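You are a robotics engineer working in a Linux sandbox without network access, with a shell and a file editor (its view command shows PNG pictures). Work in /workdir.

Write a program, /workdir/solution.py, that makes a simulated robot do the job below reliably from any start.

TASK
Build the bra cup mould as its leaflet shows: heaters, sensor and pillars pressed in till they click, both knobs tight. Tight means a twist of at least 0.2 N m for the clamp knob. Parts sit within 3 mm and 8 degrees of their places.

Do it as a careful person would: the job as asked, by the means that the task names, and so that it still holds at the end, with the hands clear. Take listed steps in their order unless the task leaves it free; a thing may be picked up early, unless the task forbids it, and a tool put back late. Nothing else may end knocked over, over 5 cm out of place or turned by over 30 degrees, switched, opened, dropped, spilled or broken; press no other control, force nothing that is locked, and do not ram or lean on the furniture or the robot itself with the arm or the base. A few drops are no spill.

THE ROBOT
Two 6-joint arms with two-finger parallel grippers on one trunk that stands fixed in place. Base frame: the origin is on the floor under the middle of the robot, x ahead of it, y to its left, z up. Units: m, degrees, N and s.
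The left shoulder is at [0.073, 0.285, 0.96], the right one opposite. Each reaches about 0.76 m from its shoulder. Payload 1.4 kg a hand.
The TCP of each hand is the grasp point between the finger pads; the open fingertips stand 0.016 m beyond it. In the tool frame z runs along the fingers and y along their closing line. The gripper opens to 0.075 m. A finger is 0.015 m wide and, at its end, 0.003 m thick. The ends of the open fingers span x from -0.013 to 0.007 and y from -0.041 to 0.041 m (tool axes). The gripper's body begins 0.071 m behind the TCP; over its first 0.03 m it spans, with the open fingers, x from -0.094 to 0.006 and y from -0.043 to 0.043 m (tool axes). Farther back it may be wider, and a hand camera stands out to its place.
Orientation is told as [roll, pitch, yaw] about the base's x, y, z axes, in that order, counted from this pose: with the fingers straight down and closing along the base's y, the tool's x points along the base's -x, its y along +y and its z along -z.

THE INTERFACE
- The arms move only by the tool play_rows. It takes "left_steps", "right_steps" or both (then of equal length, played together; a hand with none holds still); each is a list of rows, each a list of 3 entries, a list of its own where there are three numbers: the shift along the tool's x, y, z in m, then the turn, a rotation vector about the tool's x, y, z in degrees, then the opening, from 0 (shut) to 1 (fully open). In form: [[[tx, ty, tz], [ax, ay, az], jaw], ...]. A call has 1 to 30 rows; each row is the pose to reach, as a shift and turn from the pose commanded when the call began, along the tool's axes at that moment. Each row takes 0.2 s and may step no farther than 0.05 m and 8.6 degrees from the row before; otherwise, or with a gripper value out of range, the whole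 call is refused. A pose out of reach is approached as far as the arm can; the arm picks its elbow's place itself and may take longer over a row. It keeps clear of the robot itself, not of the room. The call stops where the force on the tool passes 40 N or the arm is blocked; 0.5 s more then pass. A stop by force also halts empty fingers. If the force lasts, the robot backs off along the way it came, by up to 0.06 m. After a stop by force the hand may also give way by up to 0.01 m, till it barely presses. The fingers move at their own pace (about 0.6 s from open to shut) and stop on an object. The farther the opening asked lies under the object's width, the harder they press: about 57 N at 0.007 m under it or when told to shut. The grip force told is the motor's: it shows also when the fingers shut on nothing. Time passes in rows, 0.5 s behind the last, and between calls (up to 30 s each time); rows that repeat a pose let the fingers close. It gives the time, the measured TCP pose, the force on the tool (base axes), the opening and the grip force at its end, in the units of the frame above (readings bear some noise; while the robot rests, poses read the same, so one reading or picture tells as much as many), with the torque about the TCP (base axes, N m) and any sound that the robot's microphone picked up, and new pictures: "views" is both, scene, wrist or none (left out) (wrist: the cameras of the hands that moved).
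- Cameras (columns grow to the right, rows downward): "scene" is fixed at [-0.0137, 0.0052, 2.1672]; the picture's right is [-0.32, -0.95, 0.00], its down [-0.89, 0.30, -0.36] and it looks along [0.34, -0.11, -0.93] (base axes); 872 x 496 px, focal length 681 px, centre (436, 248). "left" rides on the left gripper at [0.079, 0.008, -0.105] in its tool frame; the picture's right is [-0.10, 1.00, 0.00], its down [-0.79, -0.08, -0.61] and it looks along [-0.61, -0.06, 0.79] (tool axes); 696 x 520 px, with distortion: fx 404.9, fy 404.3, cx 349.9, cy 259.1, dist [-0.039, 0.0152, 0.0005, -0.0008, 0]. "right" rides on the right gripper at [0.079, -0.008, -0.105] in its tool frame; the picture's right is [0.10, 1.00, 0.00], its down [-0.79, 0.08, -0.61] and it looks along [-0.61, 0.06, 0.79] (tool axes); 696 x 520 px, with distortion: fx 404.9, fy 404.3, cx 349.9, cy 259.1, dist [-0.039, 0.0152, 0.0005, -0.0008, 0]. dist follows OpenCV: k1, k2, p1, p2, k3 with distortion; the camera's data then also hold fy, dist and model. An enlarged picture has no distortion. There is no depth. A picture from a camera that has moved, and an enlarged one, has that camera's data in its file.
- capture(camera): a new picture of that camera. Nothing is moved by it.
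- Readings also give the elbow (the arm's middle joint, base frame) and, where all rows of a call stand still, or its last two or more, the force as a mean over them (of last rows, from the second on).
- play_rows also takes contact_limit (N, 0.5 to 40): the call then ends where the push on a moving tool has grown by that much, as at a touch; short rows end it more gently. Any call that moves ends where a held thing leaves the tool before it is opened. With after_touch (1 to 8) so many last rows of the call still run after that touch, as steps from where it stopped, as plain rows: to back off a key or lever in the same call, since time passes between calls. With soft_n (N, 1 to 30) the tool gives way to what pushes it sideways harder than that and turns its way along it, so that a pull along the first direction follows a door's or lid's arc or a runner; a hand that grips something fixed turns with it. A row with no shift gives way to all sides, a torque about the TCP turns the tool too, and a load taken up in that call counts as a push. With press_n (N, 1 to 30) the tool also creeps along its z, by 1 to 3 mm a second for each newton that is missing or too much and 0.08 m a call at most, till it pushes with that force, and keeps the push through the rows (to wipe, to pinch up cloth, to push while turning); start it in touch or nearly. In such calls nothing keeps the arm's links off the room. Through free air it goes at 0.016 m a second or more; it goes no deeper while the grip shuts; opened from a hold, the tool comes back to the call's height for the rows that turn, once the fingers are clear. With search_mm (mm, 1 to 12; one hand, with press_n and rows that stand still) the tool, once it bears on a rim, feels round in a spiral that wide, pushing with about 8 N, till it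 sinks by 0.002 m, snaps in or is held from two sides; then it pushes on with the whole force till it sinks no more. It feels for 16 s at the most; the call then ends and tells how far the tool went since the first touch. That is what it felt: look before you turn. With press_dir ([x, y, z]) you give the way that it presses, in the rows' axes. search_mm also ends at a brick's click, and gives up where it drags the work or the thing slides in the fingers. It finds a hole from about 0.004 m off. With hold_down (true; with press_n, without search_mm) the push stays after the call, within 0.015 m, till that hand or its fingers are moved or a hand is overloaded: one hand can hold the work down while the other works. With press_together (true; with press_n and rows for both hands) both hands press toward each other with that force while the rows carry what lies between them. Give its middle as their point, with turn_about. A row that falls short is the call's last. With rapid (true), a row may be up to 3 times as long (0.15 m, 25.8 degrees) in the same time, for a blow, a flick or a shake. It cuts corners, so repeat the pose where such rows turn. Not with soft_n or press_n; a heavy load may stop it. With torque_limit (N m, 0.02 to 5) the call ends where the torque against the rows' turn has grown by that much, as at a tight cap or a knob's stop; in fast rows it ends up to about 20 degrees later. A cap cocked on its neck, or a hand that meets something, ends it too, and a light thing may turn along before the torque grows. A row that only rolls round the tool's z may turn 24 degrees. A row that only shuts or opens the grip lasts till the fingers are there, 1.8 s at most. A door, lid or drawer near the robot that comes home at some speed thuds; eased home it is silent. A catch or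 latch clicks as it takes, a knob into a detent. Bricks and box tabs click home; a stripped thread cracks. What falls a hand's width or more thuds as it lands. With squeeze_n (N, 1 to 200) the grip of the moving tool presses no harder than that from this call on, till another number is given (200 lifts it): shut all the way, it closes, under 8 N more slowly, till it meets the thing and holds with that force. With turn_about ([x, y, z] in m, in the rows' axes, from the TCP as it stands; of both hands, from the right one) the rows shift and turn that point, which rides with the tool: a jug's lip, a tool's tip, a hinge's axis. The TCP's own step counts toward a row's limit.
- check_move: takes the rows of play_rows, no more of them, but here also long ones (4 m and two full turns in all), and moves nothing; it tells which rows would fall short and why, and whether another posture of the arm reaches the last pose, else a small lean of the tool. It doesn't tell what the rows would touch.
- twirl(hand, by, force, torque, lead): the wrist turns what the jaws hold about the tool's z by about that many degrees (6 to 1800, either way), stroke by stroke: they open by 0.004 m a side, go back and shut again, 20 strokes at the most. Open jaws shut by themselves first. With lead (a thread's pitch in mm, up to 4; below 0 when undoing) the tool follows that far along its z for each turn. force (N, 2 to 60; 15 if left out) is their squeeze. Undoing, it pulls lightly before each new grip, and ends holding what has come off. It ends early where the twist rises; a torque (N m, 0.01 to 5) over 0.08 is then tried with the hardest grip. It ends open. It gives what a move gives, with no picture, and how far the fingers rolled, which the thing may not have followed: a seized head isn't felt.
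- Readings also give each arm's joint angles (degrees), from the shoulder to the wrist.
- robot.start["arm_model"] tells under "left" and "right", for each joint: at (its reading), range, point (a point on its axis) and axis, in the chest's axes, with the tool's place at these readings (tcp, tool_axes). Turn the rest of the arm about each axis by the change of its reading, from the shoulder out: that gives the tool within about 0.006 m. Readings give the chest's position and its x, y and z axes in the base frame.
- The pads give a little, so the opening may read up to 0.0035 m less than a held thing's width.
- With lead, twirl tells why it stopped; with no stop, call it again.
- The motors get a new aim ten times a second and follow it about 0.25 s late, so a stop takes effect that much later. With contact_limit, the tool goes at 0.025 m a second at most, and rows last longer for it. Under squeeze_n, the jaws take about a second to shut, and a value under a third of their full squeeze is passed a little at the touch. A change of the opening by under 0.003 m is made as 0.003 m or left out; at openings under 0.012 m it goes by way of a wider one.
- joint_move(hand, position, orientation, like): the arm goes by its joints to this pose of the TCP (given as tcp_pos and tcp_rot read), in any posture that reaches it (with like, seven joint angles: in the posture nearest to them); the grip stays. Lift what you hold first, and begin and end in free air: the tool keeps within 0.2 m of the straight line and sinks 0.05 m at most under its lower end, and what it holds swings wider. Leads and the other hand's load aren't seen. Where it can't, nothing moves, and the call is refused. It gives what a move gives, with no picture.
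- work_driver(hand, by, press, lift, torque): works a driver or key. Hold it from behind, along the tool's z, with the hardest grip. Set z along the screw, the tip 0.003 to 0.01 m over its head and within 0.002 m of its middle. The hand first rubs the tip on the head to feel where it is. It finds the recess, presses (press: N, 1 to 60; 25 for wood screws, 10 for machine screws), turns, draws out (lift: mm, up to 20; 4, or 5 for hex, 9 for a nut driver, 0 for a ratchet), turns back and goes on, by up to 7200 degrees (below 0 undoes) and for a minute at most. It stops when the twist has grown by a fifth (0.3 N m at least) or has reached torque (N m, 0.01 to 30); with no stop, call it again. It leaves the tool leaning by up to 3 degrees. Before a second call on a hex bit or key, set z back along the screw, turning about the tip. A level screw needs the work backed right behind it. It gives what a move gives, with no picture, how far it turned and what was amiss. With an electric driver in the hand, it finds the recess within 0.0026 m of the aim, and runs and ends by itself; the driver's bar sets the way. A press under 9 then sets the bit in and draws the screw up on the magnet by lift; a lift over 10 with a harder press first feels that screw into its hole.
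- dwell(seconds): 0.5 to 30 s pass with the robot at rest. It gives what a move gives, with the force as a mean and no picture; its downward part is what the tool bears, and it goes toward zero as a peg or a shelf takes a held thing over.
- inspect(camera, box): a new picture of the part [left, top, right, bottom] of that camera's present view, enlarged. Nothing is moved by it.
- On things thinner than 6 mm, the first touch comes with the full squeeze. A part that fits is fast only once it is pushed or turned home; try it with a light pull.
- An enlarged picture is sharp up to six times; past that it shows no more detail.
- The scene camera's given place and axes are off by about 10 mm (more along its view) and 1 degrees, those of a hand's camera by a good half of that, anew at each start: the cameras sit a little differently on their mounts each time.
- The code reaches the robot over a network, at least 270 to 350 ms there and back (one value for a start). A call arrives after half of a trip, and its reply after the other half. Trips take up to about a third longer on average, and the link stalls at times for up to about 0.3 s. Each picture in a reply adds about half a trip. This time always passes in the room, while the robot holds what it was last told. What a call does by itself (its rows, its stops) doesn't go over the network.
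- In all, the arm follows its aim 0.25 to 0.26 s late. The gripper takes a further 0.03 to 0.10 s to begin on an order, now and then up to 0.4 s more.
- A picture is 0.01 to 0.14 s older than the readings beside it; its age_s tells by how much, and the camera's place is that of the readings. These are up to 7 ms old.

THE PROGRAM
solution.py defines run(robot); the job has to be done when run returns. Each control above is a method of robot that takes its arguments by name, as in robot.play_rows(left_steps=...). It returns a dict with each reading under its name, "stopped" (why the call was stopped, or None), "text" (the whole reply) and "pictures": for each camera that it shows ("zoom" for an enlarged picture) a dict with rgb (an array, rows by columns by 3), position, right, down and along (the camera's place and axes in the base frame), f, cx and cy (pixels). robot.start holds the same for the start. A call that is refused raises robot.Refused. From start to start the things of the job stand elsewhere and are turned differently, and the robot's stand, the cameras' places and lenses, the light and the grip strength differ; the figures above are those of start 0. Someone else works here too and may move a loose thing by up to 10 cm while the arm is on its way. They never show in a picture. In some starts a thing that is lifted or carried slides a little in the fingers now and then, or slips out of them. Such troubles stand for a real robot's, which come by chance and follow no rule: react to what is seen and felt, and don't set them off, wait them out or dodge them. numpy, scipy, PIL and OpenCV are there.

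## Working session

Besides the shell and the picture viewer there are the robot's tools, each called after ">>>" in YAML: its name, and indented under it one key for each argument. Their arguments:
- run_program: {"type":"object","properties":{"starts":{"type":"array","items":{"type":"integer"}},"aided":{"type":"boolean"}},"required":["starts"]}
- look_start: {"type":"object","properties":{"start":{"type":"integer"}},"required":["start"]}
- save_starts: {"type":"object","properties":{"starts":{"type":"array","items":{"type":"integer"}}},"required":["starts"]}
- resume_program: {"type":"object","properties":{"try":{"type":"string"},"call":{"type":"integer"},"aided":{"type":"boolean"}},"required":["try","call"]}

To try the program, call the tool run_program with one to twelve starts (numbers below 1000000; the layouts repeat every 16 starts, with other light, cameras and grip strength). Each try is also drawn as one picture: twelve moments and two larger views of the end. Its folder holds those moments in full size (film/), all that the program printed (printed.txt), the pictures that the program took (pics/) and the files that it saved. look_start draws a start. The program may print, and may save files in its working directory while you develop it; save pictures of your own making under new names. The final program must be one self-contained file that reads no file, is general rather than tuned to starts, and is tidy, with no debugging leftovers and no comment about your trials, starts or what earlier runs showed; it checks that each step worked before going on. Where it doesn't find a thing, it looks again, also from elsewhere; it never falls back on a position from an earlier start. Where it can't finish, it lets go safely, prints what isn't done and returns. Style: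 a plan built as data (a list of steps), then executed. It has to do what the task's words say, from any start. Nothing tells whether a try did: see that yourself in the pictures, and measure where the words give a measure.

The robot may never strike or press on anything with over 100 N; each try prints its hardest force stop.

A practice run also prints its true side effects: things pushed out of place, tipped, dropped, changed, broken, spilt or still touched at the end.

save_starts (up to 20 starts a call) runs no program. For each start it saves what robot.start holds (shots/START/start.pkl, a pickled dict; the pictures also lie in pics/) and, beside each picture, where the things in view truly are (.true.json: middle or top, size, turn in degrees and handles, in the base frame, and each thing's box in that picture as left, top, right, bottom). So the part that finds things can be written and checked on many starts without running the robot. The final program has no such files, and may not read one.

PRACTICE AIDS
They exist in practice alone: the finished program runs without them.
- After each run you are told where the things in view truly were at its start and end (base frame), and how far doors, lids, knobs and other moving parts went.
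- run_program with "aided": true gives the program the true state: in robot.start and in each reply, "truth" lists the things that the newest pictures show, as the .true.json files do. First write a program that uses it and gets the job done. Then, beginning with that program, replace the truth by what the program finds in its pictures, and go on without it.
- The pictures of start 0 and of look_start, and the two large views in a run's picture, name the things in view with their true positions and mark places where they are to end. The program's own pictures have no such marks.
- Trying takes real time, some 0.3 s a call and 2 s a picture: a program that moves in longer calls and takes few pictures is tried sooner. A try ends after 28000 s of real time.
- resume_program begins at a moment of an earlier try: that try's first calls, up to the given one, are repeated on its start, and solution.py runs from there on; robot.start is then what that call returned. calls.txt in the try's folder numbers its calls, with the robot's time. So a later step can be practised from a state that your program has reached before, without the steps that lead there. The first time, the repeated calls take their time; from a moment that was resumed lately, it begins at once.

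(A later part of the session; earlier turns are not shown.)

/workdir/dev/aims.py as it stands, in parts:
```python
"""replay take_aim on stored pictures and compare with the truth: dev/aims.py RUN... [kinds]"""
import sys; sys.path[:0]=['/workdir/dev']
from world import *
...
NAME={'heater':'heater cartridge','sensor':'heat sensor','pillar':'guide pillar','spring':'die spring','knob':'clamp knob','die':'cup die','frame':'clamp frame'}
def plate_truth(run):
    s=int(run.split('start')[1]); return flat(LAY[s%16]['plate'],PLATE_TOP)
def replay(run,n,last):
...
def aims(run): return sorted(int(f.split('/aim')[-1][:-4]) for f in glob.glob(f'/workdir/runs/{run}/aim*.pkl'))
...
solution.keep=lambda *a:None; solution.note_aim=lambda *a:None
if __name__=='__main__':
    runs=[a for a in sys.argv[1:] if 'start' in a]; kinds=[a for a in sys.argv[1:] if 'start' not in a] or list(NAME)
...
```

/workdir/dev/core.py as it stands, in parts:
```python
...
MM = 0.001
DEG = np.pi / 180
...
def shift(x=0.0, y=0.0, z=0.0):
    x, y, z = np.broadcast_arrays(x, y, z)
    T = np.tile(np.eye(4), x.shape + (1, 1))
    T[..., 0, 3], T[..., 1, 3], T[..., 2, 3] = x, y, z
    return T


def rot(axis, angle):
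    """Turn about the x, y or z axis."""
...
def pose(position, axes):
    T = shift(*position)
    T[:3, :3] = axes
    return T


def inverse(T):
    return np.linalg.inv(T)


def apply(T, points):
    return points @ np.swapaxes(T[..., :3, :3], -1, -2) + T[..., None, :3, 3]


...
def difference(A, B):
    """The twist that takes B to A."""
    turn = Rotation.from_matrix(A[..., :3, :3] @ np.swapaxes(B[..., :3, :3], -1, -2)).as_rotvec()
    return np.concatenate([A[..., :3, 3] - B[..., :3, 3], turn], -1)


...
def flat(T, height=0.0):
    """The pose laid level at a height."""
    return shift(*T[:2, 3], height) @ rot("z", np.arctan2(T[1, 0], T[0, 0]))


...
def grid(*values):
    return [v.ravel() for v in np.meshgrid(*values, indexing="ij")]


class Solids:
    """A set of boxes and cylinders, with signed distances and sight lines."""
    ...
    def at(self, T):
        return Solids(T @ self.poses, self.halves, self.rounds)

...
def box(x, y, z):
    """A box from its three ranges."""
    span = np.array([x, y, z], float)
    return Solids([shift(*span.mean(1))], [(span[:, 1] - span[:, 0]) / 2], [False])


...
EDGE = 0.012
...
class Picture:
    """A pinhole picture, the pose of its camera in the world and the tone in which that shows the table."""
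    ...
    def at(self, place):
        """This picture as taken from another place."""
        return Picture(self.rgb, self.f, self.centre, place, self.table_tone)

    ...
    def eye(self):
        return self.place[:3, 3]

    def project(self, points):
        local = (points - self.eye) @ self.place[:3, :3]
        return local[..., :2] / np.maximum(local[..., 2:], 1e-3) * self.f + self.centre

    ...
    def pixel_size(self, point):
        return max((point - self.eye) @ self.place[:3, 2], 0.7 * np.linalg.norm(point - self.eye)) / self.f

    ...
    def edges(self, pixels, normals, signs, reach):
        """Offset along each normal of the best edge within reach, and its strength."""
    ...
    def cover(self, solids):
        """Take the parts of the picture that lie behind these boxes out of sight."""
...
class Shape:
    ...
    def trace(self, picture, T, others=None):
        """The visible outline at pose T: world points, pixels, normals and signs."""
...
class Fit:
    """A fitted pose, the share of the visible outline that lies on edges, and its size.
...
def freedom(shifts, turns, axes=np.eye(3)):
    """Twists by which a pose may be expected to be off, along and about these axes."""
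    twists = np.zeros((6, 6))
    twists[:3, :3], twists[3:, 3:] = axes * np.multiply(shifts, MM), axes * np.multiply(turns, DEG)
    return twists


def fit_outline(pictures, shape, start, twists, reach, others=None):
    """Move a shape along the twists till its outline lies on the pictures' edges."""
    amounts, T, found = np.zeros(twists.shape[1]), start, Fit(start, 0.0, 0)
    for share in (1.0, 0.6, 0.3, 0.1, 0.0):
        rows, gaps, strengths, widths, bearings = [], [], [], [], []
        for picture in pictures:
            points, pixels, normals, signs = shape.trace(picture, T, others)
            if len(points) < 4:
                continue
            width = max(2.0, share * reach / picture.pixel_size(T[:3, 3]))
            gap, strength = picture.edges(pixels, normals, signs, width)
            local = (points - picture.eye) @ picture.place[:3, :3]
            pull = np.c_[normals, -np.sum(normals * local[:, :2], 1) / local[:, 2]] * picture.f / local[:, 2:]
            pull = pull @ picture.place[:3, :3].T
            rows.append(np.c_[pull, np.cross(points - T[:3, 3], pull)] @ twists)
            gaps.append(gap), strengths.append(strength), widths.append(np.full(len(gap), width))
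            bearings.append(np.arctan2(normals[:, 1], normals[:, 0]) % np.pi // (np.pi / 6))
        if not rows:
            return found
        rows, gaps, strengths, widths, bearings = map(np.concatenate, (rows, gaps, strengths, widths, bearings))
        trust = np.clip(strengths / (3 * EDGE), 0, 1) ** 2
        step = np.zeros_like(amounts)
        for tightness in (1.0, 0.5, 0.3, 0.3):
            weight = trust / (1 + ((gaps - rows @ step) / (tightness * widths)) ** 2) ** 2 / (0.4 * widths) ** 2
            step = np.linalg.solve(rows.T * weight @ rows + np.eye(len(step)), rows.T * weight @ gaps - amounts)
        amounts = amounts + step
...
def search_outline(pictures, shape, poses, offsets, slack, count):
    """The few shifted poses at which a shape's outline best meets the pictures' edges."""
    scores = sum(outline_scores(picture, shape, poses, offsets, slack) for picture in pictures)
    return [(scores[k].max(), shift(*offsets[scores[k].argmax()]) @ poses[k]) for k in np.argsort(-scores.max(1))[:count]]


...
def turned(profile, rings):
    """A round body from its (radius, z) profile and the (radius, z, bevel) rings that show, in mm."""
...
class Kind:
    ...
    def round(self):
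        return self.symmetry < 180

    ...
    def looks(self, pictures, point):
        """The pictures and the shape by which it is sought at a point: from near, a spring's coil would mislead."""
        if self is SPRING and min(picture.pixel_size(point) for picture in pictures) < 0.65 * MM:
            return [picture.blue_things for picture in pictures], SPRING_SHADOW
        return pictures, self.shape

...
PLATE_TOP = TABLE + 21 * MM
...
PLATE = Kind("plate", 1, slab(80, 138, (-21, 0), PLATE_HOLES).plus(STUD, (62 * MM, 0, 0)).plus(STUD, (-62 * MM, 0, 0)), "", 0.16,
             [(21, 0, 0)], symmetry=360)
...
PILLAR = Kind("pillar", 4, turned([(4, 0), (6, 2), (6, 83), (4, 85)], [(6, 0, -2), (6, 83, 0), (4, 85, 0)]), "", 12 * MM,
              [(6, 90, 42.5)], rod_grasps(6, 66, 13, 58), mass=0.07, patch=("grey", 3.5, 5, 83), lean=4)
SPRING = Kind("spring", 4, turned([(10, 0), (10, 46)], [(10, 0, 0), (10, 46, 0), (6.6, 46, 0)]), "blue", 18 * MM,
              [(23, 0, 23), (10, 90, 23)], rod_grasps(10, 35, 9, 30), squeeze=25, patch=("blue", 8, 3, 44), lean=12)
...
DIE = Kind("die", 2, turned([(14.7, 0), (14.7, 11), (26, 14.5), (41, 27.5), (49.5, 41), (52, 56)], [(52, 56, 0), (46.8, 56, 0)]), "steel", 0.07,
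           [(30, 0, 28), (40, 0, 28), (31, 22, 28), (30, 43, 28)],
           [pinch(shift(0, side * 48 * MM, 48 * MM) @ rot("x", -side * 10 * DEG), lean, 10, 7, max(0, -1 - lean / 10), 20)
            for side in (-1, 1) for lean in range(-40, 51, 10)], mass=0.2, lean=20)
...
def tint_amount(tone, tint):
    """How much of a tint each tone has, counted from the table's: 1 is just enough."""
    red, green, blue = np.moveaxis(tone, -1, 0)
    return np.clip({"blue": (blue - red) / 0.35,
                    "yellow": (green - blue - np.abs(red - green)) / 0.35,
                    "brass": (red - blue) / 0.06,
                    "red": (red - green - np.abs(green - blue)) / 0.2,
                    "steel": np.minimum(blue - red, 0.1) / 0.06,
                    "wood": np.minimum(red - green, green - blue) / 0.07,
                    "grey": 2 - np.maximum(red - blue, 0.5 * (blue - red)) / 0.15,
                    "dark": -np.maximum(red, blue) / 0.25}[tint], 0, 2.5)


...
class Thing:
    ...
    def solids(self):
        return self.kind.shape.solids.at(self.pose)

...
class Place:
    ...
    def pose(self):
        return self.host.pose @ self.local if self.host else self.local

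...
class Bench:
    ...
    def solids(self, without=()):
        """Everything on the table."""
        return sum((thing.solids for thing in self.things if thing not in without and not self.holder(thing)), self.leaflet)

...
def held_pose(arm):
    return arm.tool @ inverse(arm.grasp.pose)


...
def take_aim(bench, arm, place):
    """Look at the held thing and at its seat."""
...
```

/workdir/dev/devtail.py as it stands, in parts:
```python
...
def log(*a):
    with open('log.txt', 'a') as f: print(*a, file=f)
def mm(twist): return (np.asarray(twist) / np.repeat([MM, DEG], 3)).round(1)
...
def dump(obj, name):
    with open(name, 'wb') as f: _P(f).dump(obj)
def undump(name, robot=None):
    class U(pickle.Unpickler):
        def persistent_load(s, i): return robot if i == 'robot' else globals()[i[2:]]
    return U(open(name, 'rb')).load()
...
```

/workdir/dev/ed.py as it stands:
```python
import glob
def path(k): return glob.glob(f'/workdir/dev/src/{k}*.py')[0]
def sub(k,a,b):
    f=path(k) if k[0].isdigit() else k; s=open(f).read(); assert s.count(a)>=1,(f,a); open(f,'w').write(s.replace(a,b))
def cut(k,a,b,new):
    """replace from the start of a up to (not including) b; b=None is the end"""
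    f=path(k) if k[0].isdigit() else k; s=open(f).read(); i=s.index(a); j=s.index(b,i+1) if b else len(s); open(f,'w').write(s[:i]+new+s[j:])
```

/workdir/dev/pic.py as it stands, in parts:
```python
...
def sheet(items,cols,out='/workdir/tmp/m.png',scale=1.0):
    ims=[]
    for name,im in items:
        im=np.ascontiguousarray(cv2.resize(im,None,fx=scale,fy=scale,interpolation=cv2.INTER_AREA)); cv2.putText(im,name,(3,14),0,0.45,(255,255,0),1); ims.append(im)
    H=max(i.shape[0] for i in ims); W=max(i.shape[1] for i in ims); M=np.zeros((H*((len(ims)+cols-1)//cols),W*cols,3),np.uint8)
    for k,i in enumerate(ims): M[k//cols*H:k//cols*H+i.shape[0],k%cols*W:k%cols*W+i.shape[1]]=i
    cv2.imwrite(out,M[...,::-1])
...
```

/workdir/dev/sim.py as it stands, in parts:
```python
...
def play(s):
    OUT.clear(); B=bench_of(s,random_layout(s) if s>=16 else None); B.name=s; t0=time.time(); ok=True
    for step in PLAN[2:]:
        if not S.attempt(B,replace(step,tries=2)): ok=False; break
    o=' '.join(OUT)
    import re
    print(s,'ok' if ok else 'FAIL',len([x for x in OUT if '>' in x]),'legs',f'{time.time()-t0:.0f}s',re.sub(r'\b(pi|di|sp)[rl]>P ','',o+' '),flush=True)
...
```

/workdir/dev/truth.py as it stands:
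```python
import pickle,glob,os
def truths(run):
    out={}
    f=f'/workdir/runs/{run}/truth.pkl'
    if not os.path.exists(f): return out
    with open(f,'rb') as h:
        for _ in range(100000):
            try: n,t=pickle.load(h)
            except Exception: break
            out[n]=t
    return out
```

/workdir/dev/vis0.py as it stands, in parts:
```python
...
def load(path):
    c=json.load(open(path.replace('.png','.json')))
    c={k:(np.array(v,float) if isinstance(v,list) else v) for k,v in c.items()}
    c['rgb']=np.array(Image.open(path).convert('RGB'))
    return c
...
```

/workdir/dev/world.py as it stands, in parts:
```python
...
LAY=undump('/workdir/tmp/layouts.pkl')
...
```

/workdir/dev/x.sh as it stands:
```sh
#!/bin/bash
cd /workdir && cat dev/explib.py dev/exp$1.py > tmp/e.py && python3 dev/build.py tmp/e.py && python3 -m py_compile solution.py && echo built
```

```bash
cd /workdir; python3 - <<'E'
import sys; sys.path[:0]=['/workdir/dev']
from ed import *
sub('/workdir/dev/aims.py',"    s=int(run.split('start')[1]); return flat(LAY[s%16]['plate'],PLATE_TOP)","    s=int(run.split('start')[1]); p=LAY[s%16]['plate'][:2,3]; return shift(round((p[0]-.44)/.05)*.05+.44,round((p[1]-.015)/.05)*.05+.015,PLATE_TOP)")
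E
cat > dev/aimv.py <<'E'
"""dev/aimv.py RUN:n ...: own and watcher pictures round the held thing, with the fit"""
import sys; sys.path[:0]=['/workdir/dev']
from aims import *
def crop(p,pt,half,items,others,size=330):
    u=p.project(pt[None])[0]; k=size/2/(half/p.pixel_size(pt)); M=np.array([[k,0,size/2-k*u[0]],[0,k,size/2-k*u[1]]])
    im=cv2.warpAffine(p.rgb,M,(size,size),flags=cv2.INTER_CUBIC)
    for shape,T in items:
        pts,px,n,sg=shape.trace(p,T,others)
        if len(px)<2: continue
        gap,st=p.edges(px,n,sg,2.0)
        for v,g,s in zip(px@M[:,:2].T+M[:,2],gap,st): cv2.circle(im,tuple(int(x) for x in v*8),10,(0,255,0) if abs(g)<1 and s>0.6*EDGE else (255,0,255),-1,cv2.LINE_AA,3)
    return im
if __name__=='__main__':
    ims=[]
    for a in sys.argv[1:]:
        run,n=a.split(':'); run=run if '_' in run else '047_start'+run; n=int(n); B,arm,place,pics=replay(run,n,load(run).last_pictures); seen=[]
        real=solution.sight_held; solution.sight_held=lambda arm,ps,o:(seen.extend(ps),real(arm,ps,o))
        take_aim(B,arm,place); solution.sight_held=real
        T=held_pose(arm); kind=arm.held.kind
        for p in (seen+seen)[:2]:
            ims.append((a,crop(p,(T@shift(z=kind.length/4))[:3,3],max(0.04,kind.length*.6,kind.size*.8),[(kind.shape,T),(PLATE.shape,B.mould.pose)],Solids())))
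    sheet(ims,4)
E
python3 dev/aimv.py 5:298 7:319 6:353 10:425 7:663 10:286
```

```text
(no output)
```

View /workdir/tmp/m.png

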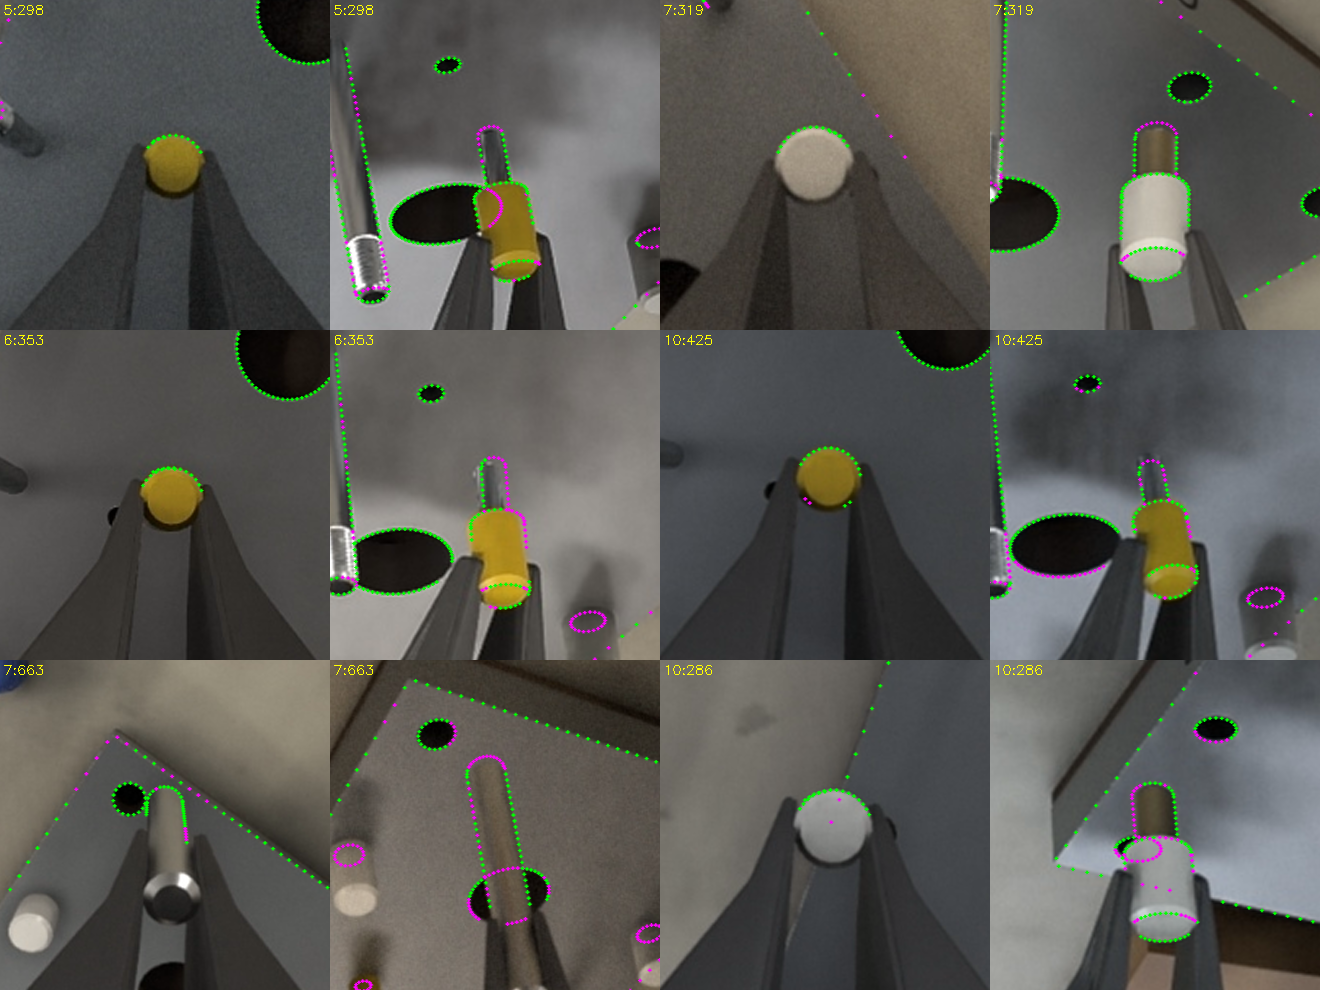

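```bash
cd /workdir; cp -r dev/src dev/src_047; cat > tmp/p3.py <<'E'
import sys; sys.path[:0]=['/workdir/dev']
from ed import *
cut('20','def fit_outline(','        if not rows:','''def fit_outline(pictures, shape, start, twists, reach, others=None, play=0.0):
    """Move a shape along the twists till its outline lies on the pictures' edges; each picture may be off by its play."""
    slides = np.eye(6 + 2 * len(pictures))[6:].reshape(len(pictures), 2, -1)
    twists = np.pad(twists, ((0, 0), (0, 2 * len(pictures))))
    amounts, T, found = np.zeros(twists.shape[1]), start, Fit(start, 0.0, 0)
    for share in (1.0, 0.6, 0.3, 0.1, 0.0):
        rows, gaps, strengths, widths, bearings = [], [], [], [], []
        for picture, slide, slack in zip(pictures, slides, np.broadcast_to(play, len(pictures))):
            points, pixels, normals, signs = shape.trace(picture, T, others)
            if len(points) < 4:
                continue
            pixel = picture.pixel_size(T[:3, 3])
            width, slide = max(2.0, share * reach / pixel), slide * slack / pixel
            gap, strength = picture.edges(pixels + slide @ amounts, normals, signs, width)
            local = (points - picture.eye) @ picture.place[:3, :3]
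            pull = np.c_[normals, -np.sum(normals * local[:, :2], 1) / local[:, 2]] * picture.f / local[:, 2:]
            pull = pull @ picture.place[:3, :3].T
            rows.append(np.c_[pull, np.cross(points - T[:3, 3], pull)] @ twists + normals @ slide)
            gaps.append(gap), strengths.append(strength), widths.append(np.full(len(gap), width))
            bearings.append(np.arctan2(normals[:, 1], normals[:, 0]) % np.pi // (np.pi / 6))
''')
sub('40',', mass=0.07, patch=("grey", 3.5, 5, 83), lean=4)',', mass=0.07, lean=4)')
sub('45','''                    "grey": 2 - np.maximum(red - blue, 0.5 * (blue - red)) / 0.15,\n''','')
E
python3 tmp/p3.py; dev/x.sh 20; cat > tmp/t6.py <<'E'
"""cache the inputs of sight_held for all aims"""
import sys; sys.path[:0]=['/workdir/dev']
from aims import *
out=[]
for s in (1,3,5,6,7,8,10,13):
    run=f'047_start{s}'; T=truths(run); last=load(run).last_pictures
    for n in aims(run):
        B,arm,place,pics=replay(run,n,last)
        if place.host is not B.mould or s==13 and n>270: continue
        seen=[]; solution.sight_held=lambda arm,ps,o:seen.extend(ps)
        try: take_aim(B,arm,place)
        except Exception as e: continue
        kind=arm.held.kind; Pt=plate_truth(run); c=((inverse(B.mould.pose)@held_pose(arm))@shift(z=kind.length/2))[:3,3]
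        cs=[(apply(inverse(Pt),np.array([t['centre']]))[0],t['tilt']) for k in (n+1,n+2) for t in T.get(k,[]) if t['name']==NAME[kind.name]]
        if not cs: continue
        tc=min(cs,key=lambda x:np.linalg.norm(x[0]-c))
        if np.linalg.norm(tc[0]-c)>.03: continue
        B.last_pictures=None
        for a in B.arms: del a.look,a.zoom; a.robot=None
        out.append((s,n,B,[(cv2.imencode('.jpg',p.rgb,[1,97])[1],p.f,p.centre,p.place,p.screen,p.table_tone) for p in seen],tc))
dump(out,'/workdir/tmp/aims.pkl'); print(len(out))
E
python3 tmp/t6.py
```

```text
2702 lines
built
141
```

```bash
cd /workdir; cat > dev/heldev.py <<'E'
"""evaluate sight_held on cached aims"""
import sys; sys.path[:0]=['/workdir/dev']
from aims import *
D=undump('/workdir/tmp/aims.pkl')
def evaluate(fn,kinds,verbose=False,limit=1.8):
    res={}
    for s,n,B,ps,(tc,tilt) in D:
        arm,place=B.aim; kind=arm.held.kind
        if kind.name not in kinds: continue
        if not hasattr(B,'g0'): B.g0=copy.deepcopy(arm.grasp)
        arm.grasp=B.g0
        # the grasp as it was seized (upright in the hand) is not known for re-aims: keep as stored
        pics=[Picture(cv2.imdecode(j,1),f,c,pl,t).cover(sc) for j,f,c,pl,sc,t in ps]
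        logs=[]; solution.log=lambda *a: logs.append(a)
        fn(arm,pics,B.solids())
        est=inverse(B.mould.pose)@held_pose(arm); c=(est@shift(z=kind.length/2))[:3,3]; et=np.arccos(est[2,2])/DEG
        e=((est[:3,3] if tilt<=1 else c)-tc)[:2]/MM
        h=[l for l in logs if l[0]=='held'][0]
        res.setdefault(kind.name,[]).append((s,n,e,(c-tc)[2]/MM,et,tilt,h[2],h[6]))
    for k,v in res.items():
        up=[x for x in v if x[5]<=1]; E=np.array([np.linalg.norm(x[2]) for x in up]); A=np.array([np.linalg.norm(x[2]) for x in v])
        print(f'{k} n{len(v)} upright{len(up)} tip rms{np.sqrt(np.mean(E**2)) if len(E) else 0:.2f} all {np.sqrt(np.mean(A**2)):.2f} mean{np.mean([x[2] for x in v],0).round(1)} z{np.mean([x[3] for x in v]):.1f}+-{np.std([x[3] for x in v]):.1f} tilt err {np.sqrt(np.mean([(x[4]-x[5])**2 for x in v])):.1f} sup {np.mean([x[6] for x in v]):.2f}',
              ' '.join(f'{x[0]}:{x[1]}{"" if x[7] else "*"}({x[2][0]:.1f},{x[2][1]:.1f};{x[4]:.0f}/{x[5]})' for x in v if verbose and (np.linalg.norm(x[2])>limit or abs(x[4]-x[5])>3.5)),flush=True)
if __name__=='__main__': evaluate(sight_held,sys.argv[1:],True)
E
python3 dev/heldev.py heater sensor pillar knob spring die frame
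```

```text
heater n47 upright35 tip rms1.87 all 1.77 mean[-0.  -0.1] z-1.1+-1.1 tilt err 2.0 sup 0.81 5:129*(7.1,5.5;1/1) 7:241(1.2,-1.7;4/0) 7:319(-2.1,-2.0;6/1) 7:329(-1.4,-1.3;0/5) 7:340(-2.2,-2.3;10/6) 7:352(-0.8,-1.2;1/7) 10:245(-2.1,-1.8;4/0)
sensor n16 upright9 tip rms1.61 all 1.52 mean[-0.4  0.1] z-0.8+-0.6 tilt err 3.1 sup 0.73 5:331(-1.2,1.9;2/7) 6:353(0.4,-2.7;6/1) 6:363(0.6,-2.4;4/1) 10:414(1.2,-0.4;8/3) 10:425(0.6,-1.0;9/3)
die n16 upright2 tip rms0.42 all 2.13 mean[-0.6 -0.3] z-0.7+-0.7 tilt err 0.4 sup 0.72 1:422(-6.2,-4.7;6/5) 5:526(-1.8,-2.1;8/8)
spring n45 upright38 tip rms1.83 all 1.86 mean[ 0.8 -0.2] z1.8+-1.2 tilt err 38.3 sup 0.73 1:475(1.7,-1.3;15/1) 1:645(1.4,-1.4;13/1) 3:579(0.3,1.9;1/1) 5:549(1.7,1.4;2/0) 5:569(4.8,-0.9;10/1) 5:589(0.4,2.3;5/1) 5:626(3.6,-1.4;18/1) 5:682*(0.5,-0.1;0/180) 5:796*(1.3,0.2;1/179) 6:567(0.3,1.6;11/1) 6:570(-1.5,1.1;1/10) 6:633(0.1,-0.8;4/0) 6:677(-0.4,-0.7;5/0) 6:712(-0.1,-0.8;4/0) 6:779(-0.5,0.2;8/0) 6:782(1.7,-0.8;1/6) 7:758(-0.2,0.4;6/1) 7:779(2.3,-1.6;6/0) 7:811(0.2,-1.7;6/1) 7:838(1.3,1.1;8/1) 7:869(0.3,-0.8;4/0) 8:489(-0.5,-0.4;8/0) 8:492(1.6,0.2;2/7) 8:524(1.4,0.5;11/0) 8:527(3.4,1.3;2/12) 8:631(2.2,-1.0;6/1) 8:634(1.0,-1.6;2/7) 10:624(0.4,0.7;8/1) 10:645(3.8,-2.1;12/0) 10:666(1.5,-0.2;6/1)
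frame n6 upright6 tip rms2.26 all 2.26 mean[1.5 1.2] z-0.5+-0.7 tilt err 0.6 sup 0.55 1:756(2.8,2.1;0/1) 3:993(2.2,0.2;2/1) 10:732(1.1,2.8;1/1)
pillar n9 upright8 tip rms1.22 all 1.17 mean[ 0.6 -0.4] z-2.7+-2.0 tilt err 2.2 sup 0.72 5:401(2.1,-1.7;2/1) 7:663(0.7,-0.2;6/0)
knob n2 upright1 tip rms2.59 all 1.92 mean[1.5 0.8] z-2.4+-0.7 tilt err 1.6 sup 0.73 5:1017(2.2,1.3;2/1)
```

```bash
cd /workdir; cat > tmp/t7.py <<'E'
import sys; sys.path[:0]=['/workdir/dev']
from heldev import *
def make(lean=1.0,play=0.5,gain=1.3,slide=None,shifts=(2,0.7,2)):
  def sight_held(arm, pictures, others):
    if slide:
        pads = shift(z=8 * MM); arm.grasp=replace(arm.grasp,pose=inverse(pads@shift(slide[1]*MM,0,slide[2]*MM)@rot('y',slide[0]*DEG)@inverse(pads)@inverse(arm.grasp.pose)))
    kind, tool, start = arm.held.kind, arm.tool, held_pose(arm)
    (own, *aside), shape = kind.looks(pictures, tool[:3, 3])
    aside = [picture for picture in aside if len(shape.trace(picture, start, others)[0]) > 15]
    pads = tool @ shift(z=8 * MM) @ rot("y", -34 * DEG)
    slack = ([3, 2, 3], [3, 3, 3]) if not kind.small else (shifts, [0.5, lean, 0.5]) if aside else ([2, 0.7, 0.5], [0.5, 1, 0.5])
    leans, depths, rolls = np.arange(-30, 31, 5 if kind is DIE else 3), np.arange(-10, 11, 2), np.arange(-18, 19, 6) if kind is DIE else [0]
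    end_on = kind.small and abs(start[:3, 2] @ pads[:3, 2]) > 0.85
    if (end_on or kind is SPRING) and not aside:
        slack, leans, depths = ([2, 0.7, 0.05], [0.05] * 3), [0], [0]
    if end_on and kind is not SPRING:
        own.cover(box((-0.03, 0), (-0.03, 0.03), (-0.022, -0.02)).at(pose(start[:3, 3] + kind.length * start[:3, 2], pads[:3, :3])))
    def fitted(T, seen_in):
        twists = freedom(*slack, pads[:3, :3])
        twists[:3, 3:] = np.cross(twists[3:, 3:].T, T[:3, 3] - pads[:3, 3]).T
        return fit_outline(seen_in, shape, T, twists, (3 if kind.small else 6) * MM, others, play*MM*bool(aside))
    fit = fitted(start, [own, *aside])
    if aside or fit.support < 0.65:
        x, y, z = np.multiply(grid(rolls, leans, rolls), DEG)
        poses = pads @ rot("x", x) @ rot("y", y) @ rot("z", z) @ inverse(pads) @ start
        offsets = np.stack(grid(np.arange(-8, 9, 2), [0], depths), 1) * MM @ pads[:3, :3].T
        rival = max((fitted(T, [own, *aside]) for _, T in search_outline([own, *aside], shape, poses, offsets, 2 * MM, 5)),
                    key=lambda fit: fit.merit)
        if rival.merit > (gain if aside else 1.5) * fit.merit and rival.support > (0.4 if aside else 0.6):
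            fit = rival
    solution.log("held", kind.name, round(fit.support, 2), fit.count, 0, "aside", len(aside), "endon", int(end_on))  # dev
    if fit.support > 0.4:
        arm.grasp = replace(arm.grasp, pose=inverse(fit.pose) @ tool)
  return sight_held
if __name__=='__main__':
  K=sys.argv[1].split(',')
  for a in sys.argv[2:]:
    print('--',a); evaluate(eval(f'make({a})'),K,'slide' not in a)
E
(python3 tmp/t7.py heater,sensor,pillar 'lean=1,play=.5' 'lean=.5,play=.5' 'lean=.5,play=.25' 'lean=.5,play=.5,slide=(12,3,2)' > tmp/d1.txt &  python3 tmp/t7.py spring,knob,die,frame 'lean=.5,play=.5' 'lean=.5,play=.5,gain=1.6'  'lean=.5,play=.5,gain=1.6,slide=(12,3,2)' > tmp/d2.txt; wait); cat tmp/d1.txt tmp/d2.txt | cut -c1-420
```

```text
-- lean=1,play=.5
heater n47 upright35 tip rms1.68 all 1.56 mean[0.1 0. ] z-1.1+-1.0 tilt err 2.0 sup 0.80 5:129*(7.1,5.5;1/1) 7:319(-1.9,-2.2;6/1) 7:329(-1.4,-1.3;0/5) 7:340(-0.7,-0.6;0/6) 7:352(-0.6,-0.9;0/7) 8:286(-0.6,-1.6;1/5)
sensor n16 upright9 tip rms0.58 all 1.11 mean[-0.5  0.4] z-0.7+-0.5 tilt err 2.8 sup 0.69 5:319(-1.5,1.8;1/6) 5:331(-1.3,2.1;1/7) 10:425(0.4,-0.9;9/3)
pillar n9 upright8 tip rms0.59 all 0.86 mean[ 0.3 -0.2] z-1.9+-0.5 tilt err 1.0 sup 0.73 5:411(1.6,-1.1;0/3)
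-- lean=.5,play=.5
heater n47 upright35 tip rms1.70 all 1.59 mean[ 0.1 -0. ] z-1.2+-1.0 tilt err 2.1 sup 0.80 5:129*(7.1,5.5;1/1) 7:245(1.3,-0.7;8/4) 7:319(-2.1,-2.5;6/1) 7:329(-1.4,-1.3;0/5) 7:340(-0.7,-0.7;0/6) 7:352(-0.6,-1.0;0/7) 8:286(-0.6,-1.6;1/5) 8:296(0.0,-0.9;0/4)
sensor n16 upright9 tip rms0.52 all 1.16 mean[-0.4  0.4] z-0.8+-0.6 tilt err 2.9 sup 0.69 5:319(-1.6,1.9;1/6) 5:331(-1.4,2.3;0/7) 10:425(0.4,-0.9;9/3)
pillar n9 upright8 tip rms0.59 all 0.88 mean[ 0.3 -0.2] z-1.9+-0.6 tilt err 1.0 sup 0.74 5:411(1.7,-1.1;0/3)
-- lean=.5,play=.25
heater n47 upright35 tip rms1.69 all 1.58 mean[ 0.1 -0. ] z-1.2+-1.0 tilt err 2.0 sup 0.80 5:129*(7.1,5.5;1/1) 7:319(-2.1,-2.4;6/1) 7:329(-1.4,-1.3;0/5) 7:340(-0.8,-0.7;0/6) 7:352(-0.7,-1.0;0/7) 8:286(-0.6,-1.6;1/5) 8:296(-0.0,-0.9;0/4)
sensor n16 upright9 tip rms1.11 all 1.36 mean[-0.5  0.6] z-0.7+-0.6 tilt err 2.9 sup 0.69 5:319(-1.6,1.9;1/6) 5:331(-1.4,2.3;0/7) 6:353(-0.8,2.3;3/1) 10:425(0.4,-0.9;9/3)
pillar n9 upright8 tip rms0.59 all 0.88 mean[ 0.3 -0.3] z-1.9+-0.6 tilt err 1.0 sup 0.73 5:411(1.6,-1.2;0/3)
-- lean=.5,play=.5,slide=(12,3,2)
heater n47 upright35 tip rms4.07 all 3.61 mean[ 0.9 -0.4] z-0.9+-0.8 tilt err 5.2 sup 0.74 
sensor n16 upright9 tip rms2.27 all 1.96 mean[-0.7  1.2] z-0.5+-0.4 tilt err 3.0 sup 0.68 
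pillar n9 upright8 tip rms6.53 all 6.19 mean[ 2.1 -1.5] z-2.3+-0.8 tilt err 4.2 sup 0.72 
-- lean=.5,play=.5
die n16 upright2 tip rms0.55 all 1.60 mean[-0.3 -0.3] z-0.8+-0.5 tilt err 0.3 sup 0.76 1:422(-3.7,-4.1;5/5) 5:526(-1.7,-1.3;8/8)
spring n45 upright38 tip rms1.62 all 1.69 mean[ 0.7 -0.2] z1.8+-1.1 tilt err 38.1 sup 0.74 1:475(2.6,-1.2;1/1) 1:645(1.3,-1.7;12/1) 5:569(2.4,-0.4;0/1) 5:589(0.3,2.0;5/1) 5:682*(0.5,-0.1;0/180) 5:796*(1.3,0.2;1/179) 5:917(-0.4,1.0;6/1) 6:567(0.2,1.4;11/1) 6:570(-1.0,0.6;0/10) 6:633(0.1,-0.8;5/0) 6:677(-0.2,-1.0;6/0) 6:779(-0.5,0.4;9/0) 6:782(1.6,-0.8;1/6) 7:736(0.3,1.6;6/0) 7:758(-0.3,0.5;6/1) 7:779(2.4,-1.2;0/0) 7:8
frame n6 upright6 tip rms1.64 all 1.64 mean[0. 1.] z0.5+-1.0 tilt err 0.4 sup 0.63 10:732(-0.2,2.6;1/1)
knob n2 upright1 tip rms3.10 all 2.37 mean[2.1 0.7] z-2.6+-0.6 tilt err 1.6 sup 0.77 5:1017(2.9,1.2;1/1)
-- lean=.5,play=.5,gain=1.6
die n16 upright2 tip rms0.55 all 1.60 mean[-0.3 -0.3] z-0.8+-0.5 tilt err 0.3 sup 0.76 1:422(-3.7,-4.1;5/5) 5:526(-1.7,-1.3;8/8)
spring n45 upright38 tip rms1.53 all 1.62 mean[ 0.7 -0.3] z1.9+-1.1 tilt err 38.0 sup 0.73 1:475(2.6,-1.2;1/1) 1:645(1.3,-1.7;12/1) 5:569(2.4,-0.4;0/1) 5:589(0.3,2.0;5/1) 5:682*(0.5,-0.1;0/180) 5:796*(1.3,0.2;1/179) 5:917(-0.4,1.0;6/1) 6:567(0.2,1.4;11/1) 6:570(-1.0,0.6;0/10) 6:633(0.1,-0.8;5/0) 6:677(-0.2,-1.0;6/0) 6:779(-0.5,0.4;9/0) 6:782(1.6,-0.8;1/6) 7:736(0.3,1.6;6/0) 7:779(2.4,-1.2;0/0) 7:811(0.0,-1.7;6/1) 8:4
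frame n6 upright6 tip rms1.68 all 1.68 mean[-0.1  0.9] z0.4+-0.9 tilt err 0.4 sup 0.61 10:732(-0.2,2.6;1/1)
knob n2 upright1 tip rms3.10 all 2.37 mean[2.1 0.7] z-2.6+-0.6 tilt err 1.6 sup 0.77 5:1017(2.9,1.2;1/1)
-- lean=.5,play=.5,gain=1.6,slide=(12,3,2)
die n16 upright2 tip rms0.54 all 1.60 mean[-0.3 -0.2] z-0.8+-0.5 tilt err 0.3 sup 0.75 
spring n45 upright38 tip rms2.23 all 2.36 mean[ 0.7 -0.4] z1.7+-1.2 tilt err 35.9 sup 0.72 
frame n6 upright6 tip rms1.71 all 1.71 mean[0.7 1.2] z0.2+-1.0 tilt err 0.5 sup 0.64 
knob n2 upright1 tip rms1.16 all 1.71 mean[1.6 0.4] z-1.9+-0.2 tilt err 1.5 sup 0.80 
```

```bash
cd /workdir; cat > tmp/t8.py <<'E'
import sys; sys.path[:0]=['/workdir/dev','/workdir/tmp']
from t7 import *
from aimv import crop
want=[tuple(map(int,a.split(':'))) for a in sys.argv[2:]]; fn=eval(f'make({sys.argv[1]})'); ims=[]
for s,n,B,ps,(tc,tilt) in D:
    if (s,n) not in want: continue
    arm,place=B.aim; kind=arm.held.kind; T0=held_pose(arm)
    pics=[Picture(cv2.imdecode(j,1),f,c,pl,t).cover(sc) for j,f,c,pl,sc,t in ps]
    logs=[]; solution.log=lambda *a: logs.append(a)
    fn(arm,pics,B.solids()); T=held_pose(arm); print(s,n,logs[-1][2:4],'start tilt',round(np.arccos(T0[2,2])/DEG),mm(difference(T,T0)))
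    fp,shape=kind.looks(pics,T[:3,3])
    for p,q in zip(pics,fp):
        ims.append((f'{s}:{n}',crop(p,(T@shift(z=kind.length/2))[:3,3],.045,[(shape,T)],Solids(),250)))
        if q is not p: ims.append((f'{s}:{n}',crop(q,(T@shift(z=kind.length/2))[:3,3],.045,[(shape,T0)],Solids(),250)))
sheet(ims,4)
E
python3 tmp/t8.py 'lean=.5,play=.5,gain=1.6' 6:567 1:645 6:779 7:811
```

```text
1 645 (np.float64(0.58), 70) start tilt 0 [ 1.2 -0.5  0.3 -8.6 -8.5  0.1]
6 567 (np.float64(0.92), 75) start tilt 1 [-0.8  1.5  2.4 11.4  3.3  0.2]
6 779 (np.float64(0.9), 75) start tilt 0 [ 0.6 -1.3  5.   8.6  2.5  0. ]
7 811 (np.float64(0.58), 65) start tilt 1 [-0.4  0.8  3.4 -5.9 -1.5 -0. ]
```

View /workdir/tmp/m.png

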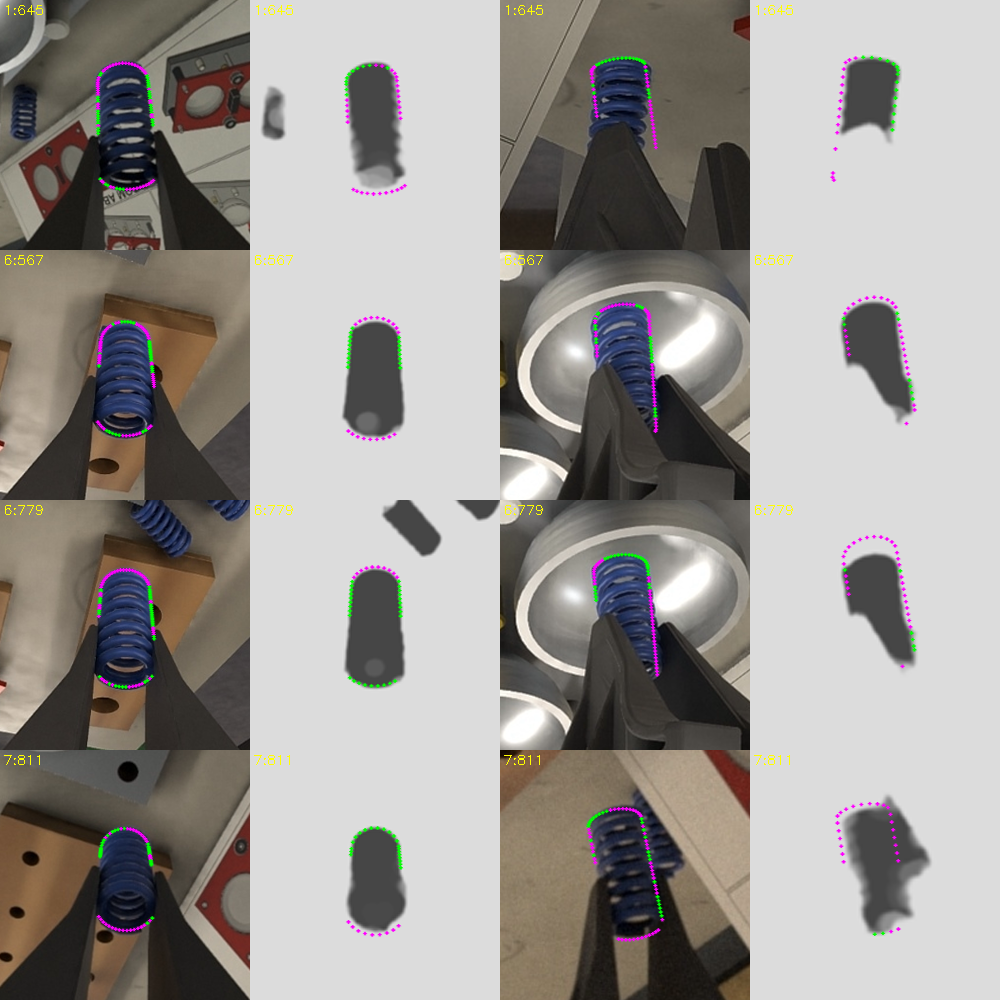

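```bash
cd /workdir; cat > tmp/t7.py <<'E'
import sys; sys.path[:0]=['/workdir/dev']
from heldev import *
import heldev
firsts=[];last=None
for d in D:
    s,n,B=d[:3]
    if not(last and last[0]==s and n-last[1]<16 and last[2]==B.aim[0].held.kind.name): firsts.append(d)
    last=(s,n,B.aim[0].held.kind.name)
heldev.D[:]=[d for d in firsts if d[:2]!=(5,129)]
def make(lean=1.0,play=0.5,gain=1.3,slide=None,shifts=(2,0.7,2),ends=(1,44),k=.015):
  solution.SPRING_SHADOW=replace(turned([(9.8, ends[0]), (9.8, ends[1])], [(9.8, ends[0], 0), (9.8, ends[1], 0)]), shadow=True)
  def sight_held(arm, pictures, others):
    if slide:
        pads = shift(z=8 * MM); arm.grasp=replace(arm.grasp,pose=inverse(pads@shift(slide[1]*MM,0,slide[2]*MM)@rot('y',slide[0]*DEG)@inverse(pads)@inverse(arm.grasp.pose)))
    kind, tool, start = arm.held.kind, arm.tool, held_pose(arm)
    (own, *aside), shape = kind.looks(pictures, tool[:3, 3])
    aside = [picture for picture in aside if len(shape.trace(picture, start, others)[0]) > 15]
    pads = tool @ shift(z=8 * MM) @ rot("y", -34 * DEG)
    slack = ([3, 2, 3], [3, 3, 3]) if not kind.small else (shifts, [0.5, lean, 0.5]) if aside else ([2, 0.7, 0.5], [0.5, 1, 0.5])
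    leans, depths, rolls = np.arange(-30, 31, 5 if kind is DIE else 3), np.arange(-10, 11, 2), np.arange(-18, 19, 6) if kind is DIE else [0]
    end_on = kind.small and abs(start[:3, 2] @ pads[:3, 2]) > 0.85
    if (end_on or kind is SPRING) and not aside:
        slack, leans, depths = ([2, 0.7, 0.05], [0.05] * 3), [0], [0]
    if end_on and kind is not SPRING:
        own.cover(box((-0.03, 0), (-0.03, 0.03), (-0.022, -0.02)).at(pose(start[:3, 3] + kind.length * start[:3, 2], pads[:3, :3])))
    plays=[play*MM*bool(aside)]+[play*MM+k*(start[2,3]-PLATE_TOP)]*len(aside)
    def fitted(T):
        twists = freedom(*slack, pads[:3, :3])
        twists[:3, 3:] = np.cross(twists[3:, 3:].T, T[:3, 3] - pads[:3, 3]).T
        return fit_outline([own,*aside], shape, T, twists, (3 if kind.small else 6) * MM, others, plays)
    def sought(leans,rolls,count):
        x, y, z = np.multiply(grid(rolls, leans, rolls), DEG)
        poses = pads @ rot("x", x) @ rot("y", y) @ rot("z", z) @ inverse(pads) @ start
        offsets = np.stack(grid(np.arange(-8, 9, 2), [0], depths), 1) * MM @ pads[:3, :3].T
        return max((fitted(T) for _, T in search_outline([own, *aside], shape, poses, offsets, 2 * MM, count)), key=lambda fit: fit.merit)
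    fit = fitted(start)
    if aside:
        rival=sought([0],[0],1)
        if rival.merit>1.1*fit.merit: fit=rival
    if aside or fit.support < 0.65:
        rival = sought(leans,rolls,5)
        if rival.merit > (1.05 if not kind.small else gain if aside else 1.5) * fit.merit and rival.support > (0.4 if aside else 0.6):
            fit = rival
    solution.log("held", kind.name, round(fit.support, 2), fit.count, 0, "aside", len(aside), "endon", int(end_on))  # dev
    if fit.support > 0.4:
        arm.grasp = replace(arm.grasp, pose=inverse(fit.pose) @ tool)
  return sight_held
if __name__=='__main__':
  K=sys.argv[1].split(',')
  for a in sys.argv[2:]:
    print('--',a); evaluate(eval(f'make({a})'),K,True,1.8 if 'slide' not in a else 3)
E
(python3 tmp/t7.py heater,sensor,pillar 'lean=1,gain=1.3' 'lean=1,gain=1.15' 'lean=1,gain=1.3,slide=(12,3,2)' 'lean=1,gain=1.15,slide=(12,3,2)' 'lean=2,gain=1.0,slide=(12,3,2)' > tmp/d1.txt &  python3 tmp/t7.py spring 'lean=.5,gain=1.5,ends=(2,43)' 'lean=.5,gain=1.5,ends=(3,42)' 'lean=1,gain=1.3,ends=(2,43)'  'lean=1,gain=1.3,ends=(2,43),slide=(12,3,2)' > tmp/d2.txt; wait); cat tmp/d1.txt tmp/d2.txt | cut -c1-330
```

```text
-- lean=1,gain=1.3
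heater n32 upright30 tip rms0.83 all 0.82 mean[ 0.  -0.1] z-1.2+-1.0 tilt err 1.1 sup 0.79 7:319(-1.9,-2.2;6/1)
sensor n8 upright7 tip rms1.17 all 1.10 mean[-0.4  0.5] z-0.7+-0.5 tilt err 1.1 sup 0.69 6:353(-0.9,2.6;3/1)
pillar n7 upright7 tip rms0.63 all 0.63 mean[ 0.1 -0.1] z-1.8+-0.4 tilt err 0.4 sup 0.73 
-- lean=1,gain=1.15
heater n32 upright30 tip rms0.89 all 0.93 mean[-0.  -0.1] z-1.2+-1.0 tilt err 1.4 sup 0.80 7:319(-1.9,-2.2;6/1) 8:283(-0.2,-1.8;6/2)
sensor n8 upright7 tip rms1.31 all 1.23 mean[-0.5  0.6] z-0.6+-0.5 tilt err 1.2 sup 0.70 6:353(-0.9,2.6;3/1)
pillar n7 upright7 tip rms0.63 all 0.63 mean[ 0.1 -0.1] z-1.8+-0.4 tilt err 0.4 sup 0.73 
-- lean=1,gain=1.3,slide=(12,3,2)
heater n32 upright30 tip rms3.40 all 3.31 mean[ 0.9 -0.3] z-1.0+-0.8 tilt err 4.9 sup 0.74 3:162(0.0,2.3;5/0) 3:247*(6.2,3.9;12/1) 6:268*(6.8,-3.9;12/0) 6:304*(5.4,-4.9;12/1) 7:173(-1.1,-2.3;4/0) 7:241(-0.9,3.8;6/0) 7:319(-1.9,-2.2;6/1) 10:158*(6.7,-4.3;12/1) 10:245(-2.0,-2.7;5/0) 13:154*(5.0,-5.4;11/1)
sensor n8 upright7 tip rms2.29 all 2.14 mean[-0.8  1.5] z-0.3+-0.4 tilt err 2.6 sup 0.67 5:298(-1.7,3.5;5/0)
pillar n7 upright7 tip rms8.57 all 8.57 mean[ 3.5 -2.8] z-3.4+-3.1 tilt err 7.4 sup 0.68 5:401(9.5,-9.5;11/1) 7:553*(15.6,-9.3;12/0) 10:450(-0.8,-0.6;12/0)
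-- lean=1,gain=1.15,slide=(12,3,2)
heater n32 upright30 tip rms3.40 all 3.31 mean[ 0.9 -0.3] z-1.0+-0.8 tilt err 4.9 sup 0.74 3:162(0.0,2.3;5/0) 3:247*(6.2,3.9;12/1) 6:268*(6.8,-3.9;12/0) 6:304*(5.4,-4.9;12/1) 7:173(-1.1,-2.3;4/0) 7:241(-0.9,3.8;6/0) 7:319(-1.9,-2.2;6/1) 10:158*(6.7,-4.3;12/1) 10:245(-2.0,-2.7;5/0) 13:154*(5.0,-5.4;11/1)
sensor n8 upright7 tip rms2.29 all 2.14 mean[-0.8  1.5] z-0.3+-0.4 tilt err 2.6 sup 0.67 5:298(-1.7,3.5;5/0)
pillar n7 upright7 tip rms6.90 all 6.90 mean[ 2.2 -1.3] z-1.9+-0.2 tilt err 4.5 sup 0.70 7:553*(15.6,-9.3;12/0)
-- lean=2,gain=1.0,slide=(12,3,2)
heater n32 upright30 tip rms3.33 all 3.23 mean[ 0.8 -0.3] z-1.0+-0.8 tilt err 4.7 sup 0.74 3:247*(6.2,3.9;12/1) 5:217(-1.9,0.8;5/1) 6:268*(6.8,-3.9;12/0) 6:304*(5.4,-4.9;12/1) 7:241(-0.9,3.5;5/0) 7:319(-1.9,-2.3;6/1) 10:158*(6.7,-4.3;12/1) 10:245(-1.8,-2.1;4/0) 13:154*(5.0,-5.4;11/1)
sensor n8 upright7 tip rms2.38 all 2.25 mean[-0.8  1.4] z-0.4+-0.4 tilt err 2.8 sup 0.69 5:298(-1.7,3.6;6/0) 6:353(-1.2,3.7;5/1)
pillar n7 upright7 tip rms6.90 all 6.90 mean[ 2.2 -1.4] z-1.9+-0.3 tilt err 4.5 sup 0.70 7:553*(15.6,-9.3;12/0)
-- lean=.5,gain=1.5,ends=(2,43)
spring n40 upright38 tip rms1.50 all 1.48 mean[ 0.6 -0.4] z0.5+-1.0 tilt err 40.0 sup 0.78 1:475(1.1,-1.9;1/1) 1:526(1.1,-2.2;1/1) 5:569(3.3,-0.6;0/1) 5:589(0.6,2.1;1/1) 5:682*(0.5,-0.1;0/180) 5:796*(1.3,0.1;1/179) 7:779(1.7,-1.1;0/0) 7:811(0.6,-2.6;0/1) 8:524(2.6,0.6;3/0) 8:631(1.6,-1.2;0/1) 10:645(2.1,-1.3;1/0) 10:666(0.0,-2.6
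-- lean=.5,gain=1.5,ends=(3,42)
spring n40 upright38 tip rms1.75 all 1.73 mean[ 0.5 -0.5] z0.6+-1.4 tilt err 40.0 sup 0.77 1:475(3.4,-1.4;1/1) 1:526(1.0,-1.8;1/1) 3:579(-0.6,-2.9;1/1) 5:569(2.9,-0.4;0/1) 5:589(0.7,1.9;1/1) 5:626(2.8,-1.0;1/1) 5:682*(0.5,-0.2;0/180) 5:796*(1.5,0.0;1/179) 5:849(-2.5,2.0;0/1) 7:811(0.4,-2.0;0/1) 10:645(2.8,-1.7;1/0) 10:666(-0.5,-
-- lean=1,gain=1.3,ends=(2,43)
spring n40 upright38 tip rms1.60 all 1.57 mean[ 0.7 -0.3] z0.6+-1.0 tilt err 40.0 sup 0.80 1:475(3.0,-1.6;1/1) 1:526(1.1,-2.2;1/1) 5:569(3.4,-0.6;0/1) 5:589(0.4,2.3;0/1) 5:682*(0.5,-0.1;0/180) 5:796*(1.3,0.1;1/179) 7:779(1.7,-1.2;0/0) 7:811(0.7,-2.7;1/1) 8:524(2.8,0.6;0/0) 8:631(1.7,-1.2;1/1) 10:645(2.1,-1.2;1/0) 10:666(0.1,-2.5
-- lean=1,gain=1.3,ends=(2,43),slide=(12,3,2)
spring n40 upright38 tip rms2.45 all 2.57 mean[ 0.4 -0.9] z1.0+-1.2 tilt err 37.9 sup 0.79 1:526(1.2,-2.4;6/1) 1:645(0.6,-1.0;6/1) 3:484(0.3,-0.5;6/1) 3:694(-1.5,-7.0;10/1) 3:960(-1.0,-6.1;8/1) 5:569(3.2,-0.5;6/1) 5:682*(3.1,-2.7;12/180) 5:796*(3.8,-2.1;11/179) 5:886(0.4,1.2;6/1) 6:567(0.5,1.2;8/1) 6:633(-0.2,-0.4;4/0) 6:677(-0.
```

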